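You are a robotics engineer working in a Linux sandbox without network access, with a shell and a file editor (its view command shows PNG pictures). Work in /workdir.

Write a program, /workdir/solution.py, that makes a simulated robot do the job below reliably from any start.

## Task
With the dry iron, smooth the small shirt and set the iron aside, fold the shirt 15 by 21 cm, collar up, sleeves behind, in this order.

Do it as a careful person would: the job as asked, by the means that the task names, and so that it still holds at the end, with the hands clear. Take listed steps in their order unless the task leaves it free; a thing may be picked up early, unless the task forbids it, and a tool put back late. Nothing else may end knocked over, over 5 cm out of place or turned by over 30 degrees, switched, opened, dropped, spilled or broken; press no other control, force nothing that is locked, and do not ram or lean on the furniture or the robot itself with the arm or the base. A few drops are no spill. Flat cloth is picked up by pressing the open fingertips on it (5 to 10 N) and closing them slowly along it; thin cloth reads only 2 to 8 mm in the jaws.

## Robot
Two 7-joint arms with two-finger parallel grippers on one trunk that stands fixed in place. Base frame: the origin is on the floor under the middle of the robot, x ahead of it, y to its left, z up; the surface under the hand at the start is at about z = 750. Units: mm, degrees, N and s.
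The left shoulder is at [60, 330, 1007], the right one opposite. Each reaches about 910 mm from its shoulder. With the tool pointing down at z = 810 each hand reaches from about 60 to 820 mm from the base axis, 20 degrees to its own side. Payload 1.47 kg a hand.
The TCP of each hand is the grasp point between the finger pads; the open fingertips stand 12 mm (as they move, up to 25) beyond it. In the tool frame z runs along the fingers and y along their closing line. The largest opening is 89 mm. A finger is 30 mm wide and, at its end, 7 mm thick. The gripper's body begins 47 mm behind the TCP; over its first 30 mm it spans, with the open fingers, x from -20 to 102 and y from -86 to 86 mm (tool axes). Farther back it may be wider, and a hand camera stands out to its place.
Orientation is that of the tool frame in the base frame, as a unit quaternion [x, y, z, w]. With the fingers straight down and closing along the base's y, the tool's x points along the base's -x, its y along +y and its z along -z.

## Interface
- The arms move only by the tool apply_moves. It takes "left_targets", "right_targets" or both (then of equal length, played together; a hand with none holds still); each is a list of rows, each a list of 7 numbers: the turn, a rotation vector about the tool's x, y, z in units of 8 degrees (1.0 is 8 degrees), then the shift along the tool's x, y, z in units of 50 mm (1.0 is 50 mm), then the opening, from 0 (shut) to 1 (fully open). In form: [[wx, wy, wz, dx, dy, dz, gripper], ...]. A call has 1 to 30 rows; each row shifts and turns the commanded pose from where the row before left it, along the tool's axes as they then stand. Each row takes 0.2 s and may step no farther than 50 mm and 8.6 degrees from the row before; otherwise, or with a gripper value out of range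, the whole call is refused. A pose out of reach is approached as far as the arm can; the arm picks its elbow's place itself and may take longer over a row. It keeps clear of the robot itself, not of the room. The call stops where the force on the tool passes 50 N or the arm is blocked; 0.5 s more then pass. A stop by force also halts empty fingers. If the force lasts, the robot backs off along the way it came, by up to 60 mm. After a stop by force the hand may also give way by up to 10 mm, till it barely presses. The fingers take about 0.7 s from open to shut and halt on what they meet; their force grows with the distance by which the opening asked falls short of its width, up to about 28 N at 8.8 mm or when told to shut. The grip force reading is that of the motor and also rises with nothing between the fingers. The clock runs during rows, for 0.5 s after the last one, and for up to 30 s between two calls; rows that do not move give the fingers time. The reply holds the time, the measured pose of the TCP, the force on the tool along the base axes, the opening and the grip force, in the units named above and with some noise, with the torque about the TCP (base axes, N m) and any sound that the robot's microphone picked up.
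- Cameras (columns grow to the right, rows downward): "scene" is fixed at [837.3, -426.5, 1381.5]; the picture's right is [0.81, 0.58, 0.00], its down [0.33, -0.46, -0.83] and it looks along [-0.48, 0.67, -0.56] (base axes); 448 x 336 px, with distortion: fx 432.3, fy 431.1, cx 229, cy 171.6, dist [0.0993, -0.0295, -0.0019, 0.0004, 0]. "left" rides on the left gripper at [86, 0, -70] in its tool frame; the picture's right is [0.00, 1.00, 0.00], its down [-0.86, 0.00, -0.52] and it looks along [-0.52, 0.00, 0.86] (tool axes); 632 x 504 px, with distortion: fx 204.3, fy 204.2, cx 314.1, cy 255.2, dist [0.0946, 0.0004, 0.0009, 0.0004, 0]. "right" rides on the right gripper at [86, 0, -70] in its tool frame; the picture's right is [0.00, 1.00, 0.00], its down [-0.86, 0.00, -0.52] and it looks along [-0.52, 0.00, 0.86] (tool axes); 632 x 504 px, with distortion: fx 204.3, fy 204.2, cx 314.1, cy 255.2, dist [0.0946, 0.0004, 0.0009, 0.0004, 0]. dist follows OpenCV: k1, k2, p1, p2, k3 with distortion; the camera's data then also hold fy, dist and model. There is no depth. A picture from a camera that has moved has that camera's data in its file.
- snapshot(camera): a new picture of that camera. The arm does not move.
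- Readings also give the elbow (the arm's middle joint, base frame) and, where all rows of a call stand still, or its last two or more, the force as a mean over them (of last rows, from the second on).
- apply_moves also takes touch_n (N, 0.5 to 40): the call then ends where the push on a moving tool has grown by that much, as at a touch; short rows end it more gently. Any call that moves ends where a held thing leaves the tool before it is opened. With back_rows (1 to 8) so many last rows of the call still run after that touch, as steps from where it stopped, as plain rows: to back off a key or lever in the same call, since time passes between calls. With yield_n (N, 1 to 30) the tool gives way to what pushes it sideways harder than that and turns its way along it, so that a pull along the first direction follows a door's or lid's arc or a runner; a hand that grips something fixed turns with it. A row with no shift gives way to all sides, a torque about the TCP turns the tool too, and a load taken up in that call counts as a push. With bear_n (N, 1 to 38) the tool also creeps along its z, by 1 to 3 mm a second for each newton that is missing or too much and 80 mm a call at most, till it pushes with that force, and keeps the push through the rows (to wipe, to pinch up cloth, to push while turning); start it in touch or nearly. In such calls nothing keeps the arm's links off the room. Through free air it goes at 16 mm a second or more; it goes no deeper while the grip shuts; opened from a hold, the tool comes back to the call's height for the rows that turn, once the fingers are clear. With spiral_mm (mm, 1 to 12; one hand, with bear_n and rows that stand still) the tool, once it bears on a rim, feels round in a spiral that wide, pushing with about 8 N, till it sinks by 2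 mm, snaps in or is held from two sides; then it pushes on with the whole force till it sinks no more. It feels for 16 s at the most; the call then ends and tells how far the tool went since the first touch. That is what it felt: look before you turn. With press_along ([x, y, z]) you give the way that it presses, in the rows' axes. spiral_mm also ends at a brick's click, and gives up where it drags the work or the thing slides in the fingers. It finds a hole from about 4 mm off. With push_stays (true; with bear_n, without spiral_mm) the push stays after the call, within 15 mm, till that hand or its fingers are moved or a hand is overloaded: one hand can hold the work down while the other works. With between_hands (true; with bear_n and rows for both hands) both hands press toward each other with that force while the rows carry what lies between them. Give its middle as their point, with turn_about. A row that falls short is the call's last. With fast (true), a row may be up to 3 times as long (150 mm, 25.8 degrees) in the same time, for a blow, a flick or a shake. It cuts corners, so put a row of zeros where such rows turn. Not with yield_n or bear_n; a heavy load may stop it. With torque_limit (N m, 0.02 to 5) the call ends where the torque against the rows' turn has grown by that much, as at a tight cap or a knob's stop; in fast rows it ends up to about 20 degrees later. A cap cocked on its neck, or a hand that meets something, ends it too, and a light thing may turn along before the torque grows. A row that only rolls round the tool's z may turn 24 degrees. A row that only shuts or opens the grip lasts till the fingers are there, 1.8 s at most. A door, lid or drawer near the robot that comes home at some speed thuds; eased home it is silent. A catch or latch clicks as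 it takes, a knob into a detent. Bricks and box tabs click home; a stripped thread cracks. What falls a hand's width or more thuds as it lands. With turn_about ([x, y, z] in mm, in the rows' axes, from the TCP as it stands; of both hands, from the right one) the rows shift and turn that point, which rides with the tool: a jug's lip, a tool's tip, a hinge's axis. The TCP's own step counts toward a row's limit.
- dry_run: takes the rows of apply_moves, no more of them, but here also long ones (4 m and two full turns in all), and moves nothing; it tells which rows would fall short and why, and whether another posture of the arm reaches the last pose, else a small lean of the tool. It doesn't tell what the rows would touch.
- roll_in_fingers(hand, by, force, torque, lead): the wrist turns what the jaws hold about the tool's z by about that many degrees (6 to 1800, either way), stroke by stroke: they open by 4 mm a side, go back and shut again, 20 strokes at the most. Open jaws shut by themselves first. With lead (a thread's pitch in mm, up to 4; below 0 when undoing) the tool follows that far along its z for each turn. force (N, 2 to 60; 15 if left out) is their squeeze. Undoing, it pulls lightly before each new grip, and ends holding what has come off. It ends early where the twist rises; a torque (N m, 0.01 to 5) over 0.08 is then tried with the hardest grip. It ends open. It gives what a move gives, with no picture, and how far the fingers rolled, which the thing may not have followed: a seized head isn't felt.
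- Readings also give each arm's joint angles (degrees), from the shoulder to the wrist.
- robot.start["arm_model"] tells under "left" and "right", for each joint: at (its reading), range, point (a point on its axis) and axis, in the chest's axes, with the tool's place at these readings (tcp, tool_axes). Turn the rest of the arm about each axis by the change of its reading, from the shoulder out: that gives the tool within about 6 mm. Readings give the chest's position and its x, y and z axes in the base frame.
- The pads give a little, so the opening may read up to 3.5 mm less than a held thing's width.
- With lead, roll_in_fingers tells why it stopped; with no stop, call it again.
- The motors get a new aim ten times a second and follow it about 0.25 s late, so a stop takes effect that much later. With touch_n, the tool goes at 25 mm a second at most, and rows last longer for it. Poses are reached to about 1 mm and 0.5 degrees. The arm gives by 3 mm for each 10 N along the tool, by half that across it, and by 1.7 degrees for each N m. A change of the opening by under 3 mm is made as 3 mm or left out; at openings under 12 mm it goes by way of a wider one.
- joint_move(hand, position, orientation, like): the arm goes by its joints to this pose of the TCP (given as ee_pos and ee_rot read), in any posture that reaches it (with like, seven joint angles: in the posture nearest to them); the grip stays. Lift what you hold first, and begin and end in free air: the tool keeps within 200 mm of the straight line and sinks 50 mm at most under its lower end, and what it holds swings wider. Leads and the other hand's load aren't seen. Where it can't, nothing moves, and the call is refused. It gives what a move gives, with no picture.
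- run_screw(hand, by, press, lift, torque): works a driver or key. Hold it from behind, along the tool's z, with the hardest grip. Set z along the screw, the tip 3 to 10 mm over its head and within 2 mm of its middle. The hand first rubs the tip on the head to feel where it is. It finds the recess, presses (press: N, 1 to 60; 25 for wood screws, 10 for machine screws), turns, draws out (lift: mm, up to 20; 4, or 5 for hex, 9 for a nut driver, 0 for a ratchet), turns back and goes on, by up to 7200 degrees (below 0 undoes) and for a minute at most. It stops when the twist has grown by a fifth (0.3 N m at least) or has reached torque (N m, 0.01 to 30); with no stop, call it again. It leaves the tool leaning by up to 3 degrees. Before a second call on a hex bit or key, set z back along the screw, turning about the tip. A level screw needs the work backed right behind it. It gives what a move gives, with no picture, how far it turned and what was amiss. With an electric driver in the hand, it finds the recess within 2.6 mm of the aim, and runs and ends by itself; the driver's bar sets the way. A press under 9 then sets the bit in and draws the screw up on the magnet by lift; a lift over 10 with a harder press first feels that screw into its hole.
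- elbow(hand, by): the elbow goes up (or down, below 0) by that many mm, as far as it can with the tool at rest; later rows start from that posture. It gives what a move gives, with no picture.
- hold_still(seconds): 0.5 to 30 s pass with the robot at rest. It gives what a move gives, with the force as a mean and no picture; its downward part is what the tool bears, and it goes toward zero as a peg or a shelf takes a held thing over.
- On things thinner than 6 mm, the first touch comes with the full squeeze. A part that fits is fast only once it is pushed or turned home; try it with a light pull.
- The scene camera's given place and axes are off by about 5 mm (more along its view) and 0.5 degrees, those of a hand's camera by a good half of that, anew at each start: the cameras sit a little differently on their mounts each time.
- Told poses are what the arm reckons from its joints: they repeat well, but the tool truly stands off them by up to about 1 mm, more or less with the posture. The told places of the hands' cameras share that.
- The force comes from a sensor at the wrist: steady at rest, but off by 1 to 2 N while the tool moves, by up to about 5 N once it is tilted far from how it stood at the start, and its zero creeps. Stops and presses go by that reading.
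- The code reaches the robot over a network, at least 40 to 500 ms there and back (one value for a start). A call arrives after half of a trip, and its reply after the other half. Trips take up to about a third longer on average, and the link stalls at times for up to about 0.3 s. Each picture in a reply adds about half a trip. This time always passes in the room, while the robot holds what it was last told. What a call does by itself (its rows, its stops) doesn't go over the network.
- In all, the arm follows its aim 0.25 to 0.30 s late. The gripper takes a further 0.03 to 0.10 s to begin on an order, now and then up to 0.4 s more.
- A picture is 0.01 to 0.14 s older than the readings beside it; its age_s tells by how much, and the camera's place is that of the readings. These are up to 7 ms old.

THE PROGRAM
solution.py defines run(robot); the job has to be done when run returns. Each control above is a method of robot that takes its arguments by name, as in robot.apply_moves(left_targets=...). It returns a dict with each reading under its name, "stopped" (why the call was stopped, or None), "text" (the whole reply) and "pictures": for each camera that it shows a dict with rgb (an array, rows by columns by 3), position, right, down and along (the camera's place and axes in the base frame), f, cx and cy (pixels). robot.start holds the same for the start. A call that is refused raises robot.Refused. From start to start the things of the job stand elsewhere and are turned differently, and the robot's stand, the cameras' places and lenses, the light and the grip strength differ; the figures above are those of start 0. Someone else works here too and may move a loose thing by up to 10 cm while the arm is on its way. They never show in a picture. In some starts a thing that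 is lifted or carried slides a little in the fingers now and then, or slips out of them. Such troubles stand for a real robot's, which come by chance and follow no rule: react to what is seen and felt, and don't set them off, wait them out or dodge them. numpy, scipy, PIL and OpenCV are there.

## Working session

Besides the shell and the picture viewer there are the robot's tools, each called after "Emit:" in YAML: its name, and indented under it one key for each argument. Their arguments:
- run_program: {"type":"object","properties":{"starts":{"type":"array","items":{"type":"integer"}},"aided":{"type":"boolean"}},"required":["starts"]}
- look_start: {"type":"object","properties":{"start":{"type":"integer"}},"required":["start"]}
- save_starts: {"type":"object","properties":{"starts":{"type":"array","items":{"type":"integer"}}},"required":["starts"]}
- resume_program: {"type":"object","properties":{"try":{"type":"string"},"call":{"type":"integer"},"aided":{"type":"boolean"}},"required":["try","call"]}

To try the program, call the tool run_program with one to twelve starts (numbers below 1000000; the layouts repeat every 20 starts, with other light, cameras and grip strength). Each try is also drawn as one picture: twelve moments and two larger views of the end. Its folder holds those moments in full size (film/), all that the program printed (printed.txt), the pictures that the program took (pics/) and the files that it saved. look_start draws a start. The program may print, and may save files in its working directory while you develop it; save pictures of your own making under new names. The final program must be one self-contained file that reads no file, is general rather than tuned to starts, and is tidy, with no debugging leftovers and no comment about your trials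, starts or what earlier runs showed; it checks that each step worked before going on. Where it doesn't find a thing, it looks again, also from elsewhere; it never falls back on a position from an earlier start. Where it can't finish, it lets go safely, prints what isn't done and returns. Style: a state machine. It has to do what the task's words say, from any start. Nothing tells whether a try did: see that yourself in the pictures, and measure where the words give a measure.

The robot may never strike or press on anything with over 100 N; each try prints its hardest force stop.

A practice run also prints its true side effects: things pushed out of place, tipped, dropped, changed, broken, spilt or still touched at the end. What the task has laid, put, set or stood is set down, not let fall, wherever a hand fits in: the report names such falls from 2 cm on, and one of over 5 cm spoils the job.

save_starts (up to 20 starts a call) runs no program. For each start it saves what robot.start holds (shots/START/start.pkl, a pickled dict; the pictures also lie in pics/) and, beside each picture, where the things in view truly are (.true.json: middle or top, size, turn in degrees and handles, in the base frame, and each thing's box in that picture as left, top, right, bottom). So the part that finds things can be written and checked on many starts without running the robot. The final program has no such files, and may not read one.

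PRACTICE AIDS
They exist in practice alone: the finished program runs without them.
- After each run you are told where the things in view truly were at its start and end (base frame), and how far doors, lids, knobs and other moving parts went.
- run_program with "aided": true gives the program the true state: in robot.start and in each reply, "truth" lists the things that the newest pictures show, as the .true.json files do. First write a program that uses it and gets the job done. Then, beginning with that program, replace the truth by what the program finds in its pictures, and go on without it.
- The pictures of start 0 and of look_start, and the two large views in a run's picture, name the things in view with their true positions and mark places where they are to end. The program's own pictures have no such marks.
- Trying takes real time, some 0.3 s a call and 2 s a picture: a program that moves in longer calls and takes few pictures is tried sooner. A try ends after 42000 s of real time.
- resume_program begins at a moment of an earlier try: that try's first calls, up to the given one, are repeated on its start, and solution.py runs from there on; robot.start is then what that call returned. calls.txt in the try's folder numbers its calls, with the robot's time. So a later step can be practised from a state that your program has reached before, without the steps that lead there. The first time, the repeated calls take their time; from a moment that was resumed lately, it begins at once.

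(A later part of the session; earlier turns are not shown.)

Emit:
run_program:
  starts: [0,19,39,59,79,99,119,14,7,27,47,5]
  aided: true

```text
start 0: the program ran to its end; ended at 42 s after 30 calls; force stops 0; side effects: none; picture: runs/008_start0/film.png
truly, at the start (base frame, mm): dry iron middle [618.0, 350.0, 816.0], turned 0.0 degrees; small shirt middle [498.0, -21.0, 752.0], its own corners (two of the hem, then the upper outer ends) [[651.0, 159.0, 751.0], [699.0, -144.0, 751.0], [352.0, -177.0, 753.0], [311.0, 83.0, 753.0]], the middle of its top edge [299.0, -52.0, 756.0], 100% lying open; socket switch middle [568.0, 472.0, 797.0], turned to 11.0 degrees (shut -11.0, open 11.0); heat dial of the iron middle [666.0, 352.0, 876.0], turned to 270.0 degrees (shut 0.0, open 270.0); iron plug middle [635.0, 472.0, 800.0], turned 0.0 degrees; iron rest middle [618.0, 350.0, 755.0], turned -88.0 degrees; plastic hanger middle [750.0, 658.0, 1147.0], turned -90.0 degrees; handkerchief middle [626.0, -376.0, 751.0], its own corners [[501.0, -245.0, 751.0], [492.0, -483.0, 752.0], [734.0, -496.0, 752.0], [744.0, -259.0, 751.0]], 100% lying open
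truly, at the end (base frame, mm): dry iron middle [449.0, 403.0, 819.0], turned 3.0 degrees; small shirt middle [498.0, -21.0, 752.0], its own corners (two of the hem, then the upper outer ends) [[651.0, 159.0, 751.0], [699.0, -144.0, 751.0], [352.0, -177.0, 753.0], [311.0, 83.0, 753.0]], the middle of its top edge [299.0, -52.0, 756.0], 100% lying open; heat dial of the iron middle [488.0, 406.0, 886.0], turned to 270.0 degrees (shut 0.0, open 270.0); socket switch middle [568.0, 472.0, 797.0], turned to 11.0 degrees (shut -11.0, open 11.0); iron plug middle [635.0, 472.0, 800.0], turned 0.0 degrees; iron rest middle [626.0, 349.0, 755.0], turned -88.0 degrees; ironing basin middle [369.0, -535.0, 780.0], turned -91.0 degrees; yellow duster middle [564.0, -600.0, 753.0], its own corners [[495.0, -526.0, 753.0], [492.0, -664.0, 754.0], [629.0, -672.0, 753.0], [632.0, -534.0, 755.0]], 100% lying open; handkerchief middle [626.0, -376.0, 751.0], its own corners [[501.0, -245.0, 751.0], [492.0, -483.0, 752.0], [734.0, -496.0, 752.0], [744.0, -259.0, 751.0]], 100% lying open; plastic hanger middle [750.0, 658.0, 1147.0], turned -90.0 degrees; water spray bottle middle [565.0, -715.0, 862.0], turned 180.0 degrees; iron cord middle [890.0, 390.0, 740.0]
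truly, parts that move: socket switch turns from -11 (shut) to 11 (open) degrees: 11 at the start, 11 to 11 on the way, 11 at the end; heat dial of the iron turns from 0 (shut) to 270 (open) degrees: 270 at the start, 270 to 270 on the way, 270 at the end

start 19: the program ran to its end; ended at 72 s after 37 calls; force stops 0; side effects: none; picture: runs/008_start19/film.png
truly, at the start (base frame, mm): dry iron middle [618.0, 350.0, 816.0], turned 0.0 degrees; small shirt middle [504.0, -20.0, 752.0], its own corners (two of the hem, then the upper outer ends) [[337.0, -187.0, 751.0], [313.0, 119.0, 751.0], [661.0, 124.0, 753.0], [681.0, -138.0, 754.0]], the middle of its top edge [704.0, -4.0, 756.0], 100% lying open; handkerchief middle [626.0, -376.0, 751.0], its own corners [[501.0, -245.0, 751.0], [492.0, -483.0, 752.0], [734.0, -496.0, 752.0], [744.0, -259.0, 751.0]], 100% lying open
truly, at the end (base frame, mm): dry iron middle [619.0, 351.0, 816.0], turned 1.0 degrees; small shirt middle [504.0, -20.0, 752.0], its own corners (two of the hem, then the upper outer ends) [[337.0, -187.0, 751.0], [313.0, 119.0, 752.0], [661.0, 124.0, 752.0], [681.0, -138.0, 753.0]], the middle of its top edge [704.0, -4.0, 756.0], 100% lying open; socket switch middle [568.0, 472.0, 797.0], turned to 11.0 degrees (shut -11.0, open 11.0); heat dial of the iron middle [667.0, 353.0, 876.0], turned to 270.0 degrees (shut 0.0, open 270.0); iron rest middle [618.0, 350.0, 755.0], turned -88.0 degrees; iron plug middle [635.0, 472.0, 800.0], turned 0.0 degrees
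truly, parts that move: heat dial of the iron turns from 0 (shut) to 270 (open) degrees: 270 at the start, 270 to 270 on the way, 270 at the end; socket switch turns from -11 (shut) to 11 (open) degrees: 11 at the start, 11 to 11 on the way, 11 at the end

start 39: the program ran to its end; ended at 101 s after 38 calls; force stops 0; side effects: none; picture: runs/008_start39/film.png
truly, at the start (base frame, mm): dry iron middle [618.0, 350.0, 816.0], turned 0.0 degrees; small shirt middle [504.0, -20.0, 752.0], its own corners (two of the hem, then the upper outer ends) [[337.0, -187.0, 751.0], [313.0, 119.0, 751.0], [661.0, 124.0, 753.0], [681.0, -138.0, 754.0]], the middle of its top edge [704.0, -4.0, 756.0], 100% lying open; heat dial of the iron middle [666.0, 352.0, 876.0], turned to 270.0 degrees (shut 0.0, open 270.0); socket switch middle [568.0, 472.0, 797.0], turned to 11.0 degrees (shut -11.0, open 11.0); iron plug middle [635.0, 472.0, 800.0], turned 0.0 degrees; iron rest middle [618.0, 350.0, 755.0], turned -88.0 degrees
truly, at the end (base frame, mm): dry iron middle [623.0, 354.0, 816.0], turned 0.0 degrees; small shirt middle [504.0, -20.0, 752.0], its own corners (two of the hem, then the upper outer ends) [[337.0, -187.0, 751.0], [313.0, 119.0, 752.0], [661.0, 124.0, 752.0], [681.0, -138.0, 753.0]], the middle of its top edge [704.0, -4.0, 756.0], 100% lying open; socket switch middle [568.0, 472.0, 797.0], turned to 11.0 degrees (shut -11.0, open 11.0); heat dial of the iron middle [671.0, 356.0, 876.0], turned to 270.0 degrees (shut 0.0, open 270.0); iron rest middle [618.0, 350.0, 755.0], turned -88.0 degrees; iron plug middle [635.0, 472.0, 800.0], turned 0.0 degrees
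truly, parts that move: heat dial of the iron turns from 0 (shut) to 270 (open) degrees: 270 at the start, 270 to 270 on the way, 270 at the end; socket switch turns from -11 (shut) to 11 (open) degrees: 11 at the start, 11 to 11 on the way, 11 at the end

start 59: the program ran to its end; ended at 77 s after 37 calls; force stops 0; side effects: none; picture: runs/008_start59/film.png
truly, at the start (base frame, mm): dry iron middle [618.0, 350.0, 816.0], turned 0.0 degrees; small shirt middle [504.0, -20.0, 752.0], its own corners (two of the hem, then the upper outer ends) [[337.0, -187.0, 751.0], [313.0, 119.0, 751.0], [661.0, 124.0, 753.0], [681.0, -138.0, 754.0]], the middle of its top edge [704.0, -4.0, 756.0], 100% lying open; heat dial of the iron middle [666.0, 352.0, 876.0], turned to 270.0 degrees (shut 0.0, open 270.0); socket switch middle [568.0, 472.0, 797.0], turned to 11.0 degrees (shut -11.0, open 11.0); iron plug middle [635.0, 472.0, 800.0], turned 0.0 degrees; iron rest middle [618.0, 350.0, 755.0], turned -88.0 degrees; handkerchief middle [626.0, -376.0, 751.0], its own corners [[501.0, -245.0, 751.0], [492.0, -483.0, 752.0], [734.0, -496.0, 752.0], [744.0, -259.0, 751.0]], 100% lying open
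truly, at the end (base frame, mm): dry iron middle [618.0, 354.0, 816.0], turned 0.0 degrees; small shirt middle [504.0, -20.0, 752.0], its own corners (two of the hem, then the upper outer ends) [[337.0, -187.0, 751.0], [313.0, 119.0, 752.0], [661.0, 124.0, 752.0], [681.0, -138.0, 753.0]], the middle of its top edge [704.0, -4.0, 756.0], 100% lying open; socket switch middle [568.0, 472.0, 797.0], turned to 11.0 degrees (shut -11.0, open 11.0); heat dial of the iron middle [666.0, 356.0, 876.0], turned to 270.0 degrees (shut 0.0, open 270.0); iron rest middle [618.0, 350.0, 755.0], turned -88.0 degrees; iron plug middle [635.0, 472.0, 800.0], turned 0.0 degrees
truly, parts that move: heat dial of the iron turns from 0 (shut) to 270 (open) degrees: 270 at the start, 270 to 270 on the way, 270 at the end; socket switch turns from -11 (shut) to 11 (open) degrees: 11 at the start, 11 to 11 on the way, 11 at the end

start 79: the program ran to its end; ended at 59 s after 37 calls; force stops 0; side effects: none; picture: runs/008_start79/film.png
truly, at the start (base frame, mm): dry iron middle [618.0, 350.0, 816.0], turned 0.0 degrees; small shirt middle [504.0, -20.0, 752.0], its own corners (two of the hem, then the upper outer ends) [[337.0, -187.0, 751.0], [313.0, 119.0, 751.0], [661.0, 124.0, 753.0], [681.0, -138.0, 754.0]], the middle of its top edge [704.0, -4.0, 756.0], 100% lying open; heat dial of the iron middle [666.0, 352.0, 876.0], turned to 270.0 degrees (shut 0.0, open 270.0); socket switch middle [568.0, 472.0, 797.0], turned to 11.0 degrees (shut -11.0, open 11.0); iron plug middle [635.0, 472.0, 800.0], turned 0.0 degrees; iron rest middle [618.0, 350.0, 755.0], turned -88.0 degrees; plastic hanger middle [750.0, 658.0, 1147.0], turned -90.0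 degrees; plastic hanger middle [790.0, 658.0, 1147.0], turned -90.0 degrees; handkerchief middle [626.0, -376.0, 751.0], its own corners [[501.0, -245.0, 751.0], [492.0, -483.0, 752.0], [734.0, -496.0, 752.0], [744.0, -259.0, 751.0]], 100% lying open
truly, at the end (base frame, mm): dry iron middle [619.0, 352.0, 816.0], turned 0.0 degrees; small shirt middle [504.0, -20.0, 752.0], its own corners (two of the hem, then the upper outer ends) [[337.0, -187.0, 751.0], [313.0, 119.0, 752.0], [661.0, 124.0, 752.0], [681.0, -138.0, 753.0]], the middle of its top edge [704.0, -4.0, 756.0], 100% lying open; heat dial of the iron middle [667.0, 353.0, 876.0], turned to 270.0 degrees (shut 0.0, open 270.0); socket switch middle [568.0, 472.0, 797.0], turned to 11.0 degrees (shut -11.0, open 11.0); iron plug middle [635.0, 472.0, 800.0], turned 0.0 degrees; iron rest middle [618.0, 350.0, 755.0], turned -88.0 degrees; plastic hanger middle [750.0, 658.0, 1147.0], turned -90.0 degrees; plastic hanger middle [790.0, 658.0, 1147.0], turned -90.0 degrees
truly, parts that move: heat dial of the iron turns from 0 (shut) to 270 (open) degrees: 270 at the start, 270 to 270 on the way, 270 at the end; socket switch turns from -11 (shut) to 11 (open) degrees: 11 at the start, 11 to 11 on the way, 11 at the end

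start 99: the program ran to its end; ended at 62 s after 37 calls; force stops 0; side effects: none; picture: runs/008_start99/film.png
truly, at the start (base frame, mm): dry iron middle [618.0, 350.0, 816.0], turned 0.0 degrees; small shirt middle [504.0, -20.0, 752.0], its own corners (two of the hem, then the upper outer ends) [[337.0, -187.0, 751.0], [313.0, 119.0, 751.0], [661.0, 124.0, 753.0], [681.0, -138.0, 754.0]], the middle of its top edge [704.0, -4.0, 756.0], 100% lying open; heat dial of the iron middle [666.0, 352.0, 876.0], turned to 270.0 degrees (shut 0.0, open 270.0); socket switch middle [568.0, 472.0, 797.0], turned to 11.0 degrees (shut -11.0, open 11.0); iron plug middle [635.0, 472.0, 800.0], turned 0.0 degrees; iron rest middle [618.0, 350.0, 755.0], turned -88.0 degrees
truly, at the end (base frame, mm): dry iron middle [618.0, 352.0, 816.0], turned 0.0 degrees; small shirt middle [503.0, -4.0, 752.0], its own corners (two of the hem, then the upper outer ends) [[312.0, -142.0, 751.0], [342.0, 162.0, 751.0], [680.0, 112.0, 751.0], [656.0, -149.0, 752.0]], the middle of its top edge [702.0, -22.0, 754.0], 100% lying open; socket switch middle [568.0, 472.0, 797.0], turned to 11.0 degrees (shut -11.0, open 11.0); heat dial of the iron middle [666.0, 353.0, 876.0], turned to 270.0 degrees (shut 0.0, open 270.0); iron rest middle [618.0, 350.0, 755.0], turned -88.0 degrees; iron plug middle [635.0, 472.0, 800.0], turned 0.0 degrees
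truly, parts that move: heat dial of the iron turns from 0 (shut) to 270 (open) degrees: 270 at the start, 270 to 270 on the way, 270 at the end; socket switch turns from -11 (shut) to 11 (open) degrees: 11 at the start, 11 to 11 on the way, 11 at the end

start 119: the program ran to its end; ended at 77 s after 37 calls; force stops 0; side effects: none; picture: runs/008_start119/film.png
truly, at the start (base frame, mm): dry iron middle [618.0, 350.0, 816.0], turned 0.0 degrees; small shirt middle [504.0, -20.0, 752.0], its own corners (two of the hem, then the upper outer ends) [[337.0, -187.0, 751.0], [313.0, 119.0, 751.0], [661.0, 124.0, 753.0], [681.0, -138.0, 754.0]], the middle of its top edge [704.0, -4.0, 756.0], 100% lying open; socket switch middle [568.0, 472.0, 797.0], turned to 11.0 degrees (shut -11.0, open 11.0); handkerchief middle [626.0, -376.0, 751.0], its own corners [[501.0, -245.0, 751.0], [492.0, -483.0, 752.0], [734.0, -496.0, 752.0], [744.0, -259.0, 751.0]], 100% lying open
truly, at the end (base frame, mm): dry iron middle [629.0, 351.0, 816.0], turned 0.0 degrees; small shirt middle [531.0, 21.0, 752.0], its own corners (two of the hem, then the upper outer ends) [[384.0, -164.0, 751.0], [327.0, 137.0, 751.0], [672.0, 182.0, 751.0], [720.0, -75.0, 752.0]], the middle of its top edge [729.0, 60.0, 753.0], 100% lying open; socket switch middle [568.0, 472.0, 797.0], turned to 11.0 degrees (shut -11.0, open 11.0); heat dial of the iron middle [677.0, 352.0, 876.0], turned to 270.0 degrees (shut 0.0, open 270.0); iron rest middle [619.0, 355.0, 755.0], turned -87.0 degrees; iron plug middle [635.0, 472.0, 800.0], turned 0.0 degrees
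truly, parts that move: socket switch turns from -11 (shut) to 11 (open) degrees: 11 at the start, 11 to 11 on the way, 11 at the end; heat dial of the iron turns from 0 (shut) to 270 (open) degrees: 270 at the start, 270 to 270 on the way, 270 at the end

start 14: the program ran to its end; ended at 69 s after 36 calls; force stops 0; side effects: none; picture: runs/008_start14/film.png
truly, at the start (base frame, mm): dry iron middle [718.0, 250.0, 816.0], turned 0.0 degrees; small shirt middle [598.0, -120.0, 752.0], its own corners (two of the hem, then the upper outer ends) [[799.0, 5.0, 751.0], [751.0, -299.0, 751.0], [411.0, -224.0, 753.0], [452.0, 36.0, 753.0]], the middle of its top edge [399.0, -89.0, 756.0], 100% lying open
truly, at the end (base frame, mm): dry iron middle [713.0, 251.0, 816.0], turned 0.0 degrees; small shirt middle [598.0, -120.0, 752.0], its own corners (two of the hem, then the upper outer ends) [[799.0, 5.0, 751.0], [751.0, -299.0, 751.0], [411.0, -224.0, 753.0], [452.0, 36.0, 753.0]], the middle of its top edge [399.0, -89.0, 756.0], 100% lying open; socket switch middle [668.0, 372.0, 797.0], turned to 11.0 degrees (shut -11.0, open 11.0); iron plug middle [735.0, 372.0, 800.0], turned 0.0 degrees; heat dial of the iron middle [761.0, 253.0, 876.0], turned to 270.0 degrees (shut 0.0, open 270.0); iron rest middle [718.0, 250.0, 755.0], turned -88.0 degrees
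truly, parts that move: heat dial of the iron turns from 0 (shut) to 270 (open) degrees: 270 at the start, 270 to 270 on the way, 270 at the end; socket switch turns from -11 (shut) to 11 (open) degrees: 11 at the start, 11 to 11 on the way, 11 at the end

start 7: the program ran to its end; ended at 106 s after 49 calls; force stops 0; side effects: none; picture: runs/008_start7/film.png
truly, at the start (base frame, mm): dry iron middle [718.0, 350.0, 816.0], turned 0.0 degrees; small shirt middle [598.0, -20.0, 752.0], its own corners (two of the hem, then the upper outer ends) [[772.0, 139.0, 751.0], [782.0, -168.0, 751.0], [434.0, -157.0, 753.0], [425.0, 106.0, 753.0]], the middle of its top edge [397.0, -27.0, 756.0], 100% lying open; socket switch middle [668.0, 472.0, 797.0], turned to 11.0 degrees (shut -11.0, open 11.0); heat dial of the iron middle [766.0, 352.0, 876.0], turned to 270.0 degrees (shut 0.0, open 270.0); iron plug middle [735.0, 472.0, 800.0], turned 0.0 degrees; iron rest middle [718.0, 350.0, 755.0], turned -88.0 degrees
truly, at the end (base frame, mm): dry iron middle [718.0, 350.0, 816.0], turned 0.0 degrees; small shirt middle [467.0, 88.0, 763.0], its own corners (two of the hem, then the upper outer ends) [[451.0, 174.0, 761.0], [475.0, 170.0, 764.0], [492.0, 143.0, 757.0], [446.0, 136.0, 760.0]], the middle of its top edge [476.0, 174.0, 772.0], 26% lying open; iron rest middle [718.0, 350.0, 755.0], turned -88.0 degrees; heat dial of the iron middle [766.0, 352.0, 876.0], turned to 270.0 degrees (shut 0.0, open 270.0)
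truly, parts that move: socket switch turns from -11 (shut) to 11 (open) degrees: 11 at the start, 11 to 11 on the way, 11 at the end; heat dial of the iron turns from 0 (shut) to 270 (open) degrees: 270 at the start, 270 to 270 on the way, 270 at the end

start 27: the program ran to its end; ended at 112 s after 48 calls; force stops 0; side effects: none; picture: runs/008_start27/film.png
truly, at the start (base frame, mm): dry iron middle [718.0, 351.0, 816.0], turned 0.0 degrees; small shirt middle [598.0, -20.0, 752.0], its own corners (two of the hem, then the upper outer ends) [[772.0, 139.0, 751.0], [782.0, -167.0, 751.0], [434.0, -157.0, 753.0], [425.0, 106.0, 753.0]], the middle of its top edge [397.0, -27.0, 756.0], 100% lying open; socket switch middle [668.0, 472.0, 797.0], turned to 11.0 degrees (shut -11.0, open 11.0); heat dial of the iron middle [766.0, 352.0, 876.0], turned to 270.0 degrees (shut 0.0, open 270.0); iron plug middle [735.0, 472.0, 800.0], turned 0.0 degrees; iron rest middle [718.0, 350.0, 755.0], turned -88.0 degrees
truly, at the end (base frame, mm): dry iron middle [718.0, 351.0, 816.0], turned 0.0 degrees; small shirt middle [468.0, 93.0, 762.0], its own corners (two of the hem, then the upper outer ends) [[450.0, 176.0, 764.0], [471.0, 177.0, 768.0], [479.0, 149.0, 767.0], [425.0, 133.0, 757.0]], the middle of its top edge [474.0, 197.0, 765.0], 27% lying open; socket switch middle [668.0, 472.0, 797.0], turned to 11.0 degrees (shut -11.0, open 11.0); iron rest middle [718.0, 350.0, 755.0], turned -88.0 degrees; heat dial of the iron middle [766.0, 352.0, 876.0], turned to 270.0 degrees (shut 0.0, open 270.0); iron plug middle [735.0, 472.0, 800.0], turned 0.0 degrees
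truly, parts that move: socket switch turns from -11 (shut) to 11 (open) degrees: 11 at the start, 11 to 11 on the way, 11 at the end; heat dial of the iron turns from 0 (shut) to 270 (open) degrees: 270 at the start, 270 to 270 on the way, 270 at the end

start 47: the program ran to its end; ended at 98 s after 49 calls; force stops 0; side effects: none; picture: runs/008_start47/film.png
truly, at the start (base frame, mm): dry iron middle [718.0, 350.0, 816.0], turned 0.0 degrees; small shirt middle [598.0, -20.0, 752.0], its own corners (two of the hem, then the upper outer ends) [[772.0, 139.0, 751.0], [782.0, -168.0, 751.0], [434.0, -157.0, 753.0], [425.0, 106.0, 753.0]], the middle of its top edge [397.0, -27.0, 756.0], 100% lying open; socket switch middle [668.0, 472.0, 797.0], turned to 11.0 degrees (shut -11.0, open 11.0); heat dial of the iron middle [766.0, 352.0, 876.0], turned to 270.0 degrees (shut 0.0, open 270.0); iron plug middle [735.0, 472.0, 800.0], turned 0.0 degrees; iron rest middle [718.0, 350.0, 755.0], turned -88.0 degrees
truly, at the end (base frame, mm): dry iron middle [718.0, 350.0, 816.0], turned 0.0 degrees; small shirt middle [470.0, 109.0, 761.0], its own corners (two of the hem, then the upper outer ends) [[452.0, 168.0, 758.0], [470.0, 161.0, 759.0], [496.0, 184.0, 767.0], [457.0, 186.0, 755.0]], the middle of its top edge [486.0, 213.0, 755.0], 28% lying open; socket switch middle [668.0, 472.0, 797.0], turned to 11.0 degrees (shut -11.0, open 11.0); iron rest middle [718.0, 350.0, 755.0], turned -88.0 degrees; heat dial of the iron middle [766.0, 352.0, 876.0], turned to 270.0 degrees (shut 0.0, open 270.0); iron plug middle [735.0, 472.0, 800.0], turned 0.0 degrees
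truly, parts that move: socket switch turns from -11 (shut) to 11 (open) degrees: 11 at the start, 11 to 11 on the way, 11 at the end; heat dial of the iron turns from 0 (shut) to 270 (open) degrees: 270 at the start, 270 to 270 on the way, 270 at the end

start 5: the program ran to its end; ended at 0 s after 1 calls; force stops 0; side effects: none; picture: runs/008_start5/film.png
truly, at the start (base frame, mm): dry iron middle [768.0, 250.0, 816.0], turned 0.0 degrees; small shirt middle [654.0, -120.0, 752.0], its own corners (two of the hem, then the upper outer ends) [[509.0, -306.0, 751.0], [447.0, -5.0, 751.0], [792.0, 43.0, 754.0], [845.0, -215.0, 754.0]], the middle of its top edge [850.0, -79.0, 756.0], 100% lying open
truly, at the end (base frame, mm): dry iron middle [768.0, 250.0, 816.0], turned 0.0 degrees; small shirt middle [654.0, -120.0, 752.0], its own corners (two of the hem, then the upper outer ends) [[509.0, -306.0, 751.0], [447.0, -5.0, 751.0], [792.0, 43.0, 754.0], [845.0, -215.0, 754.0]], the middle of its top edge [850.0, -79.0, 756.0], 100% lying open
```

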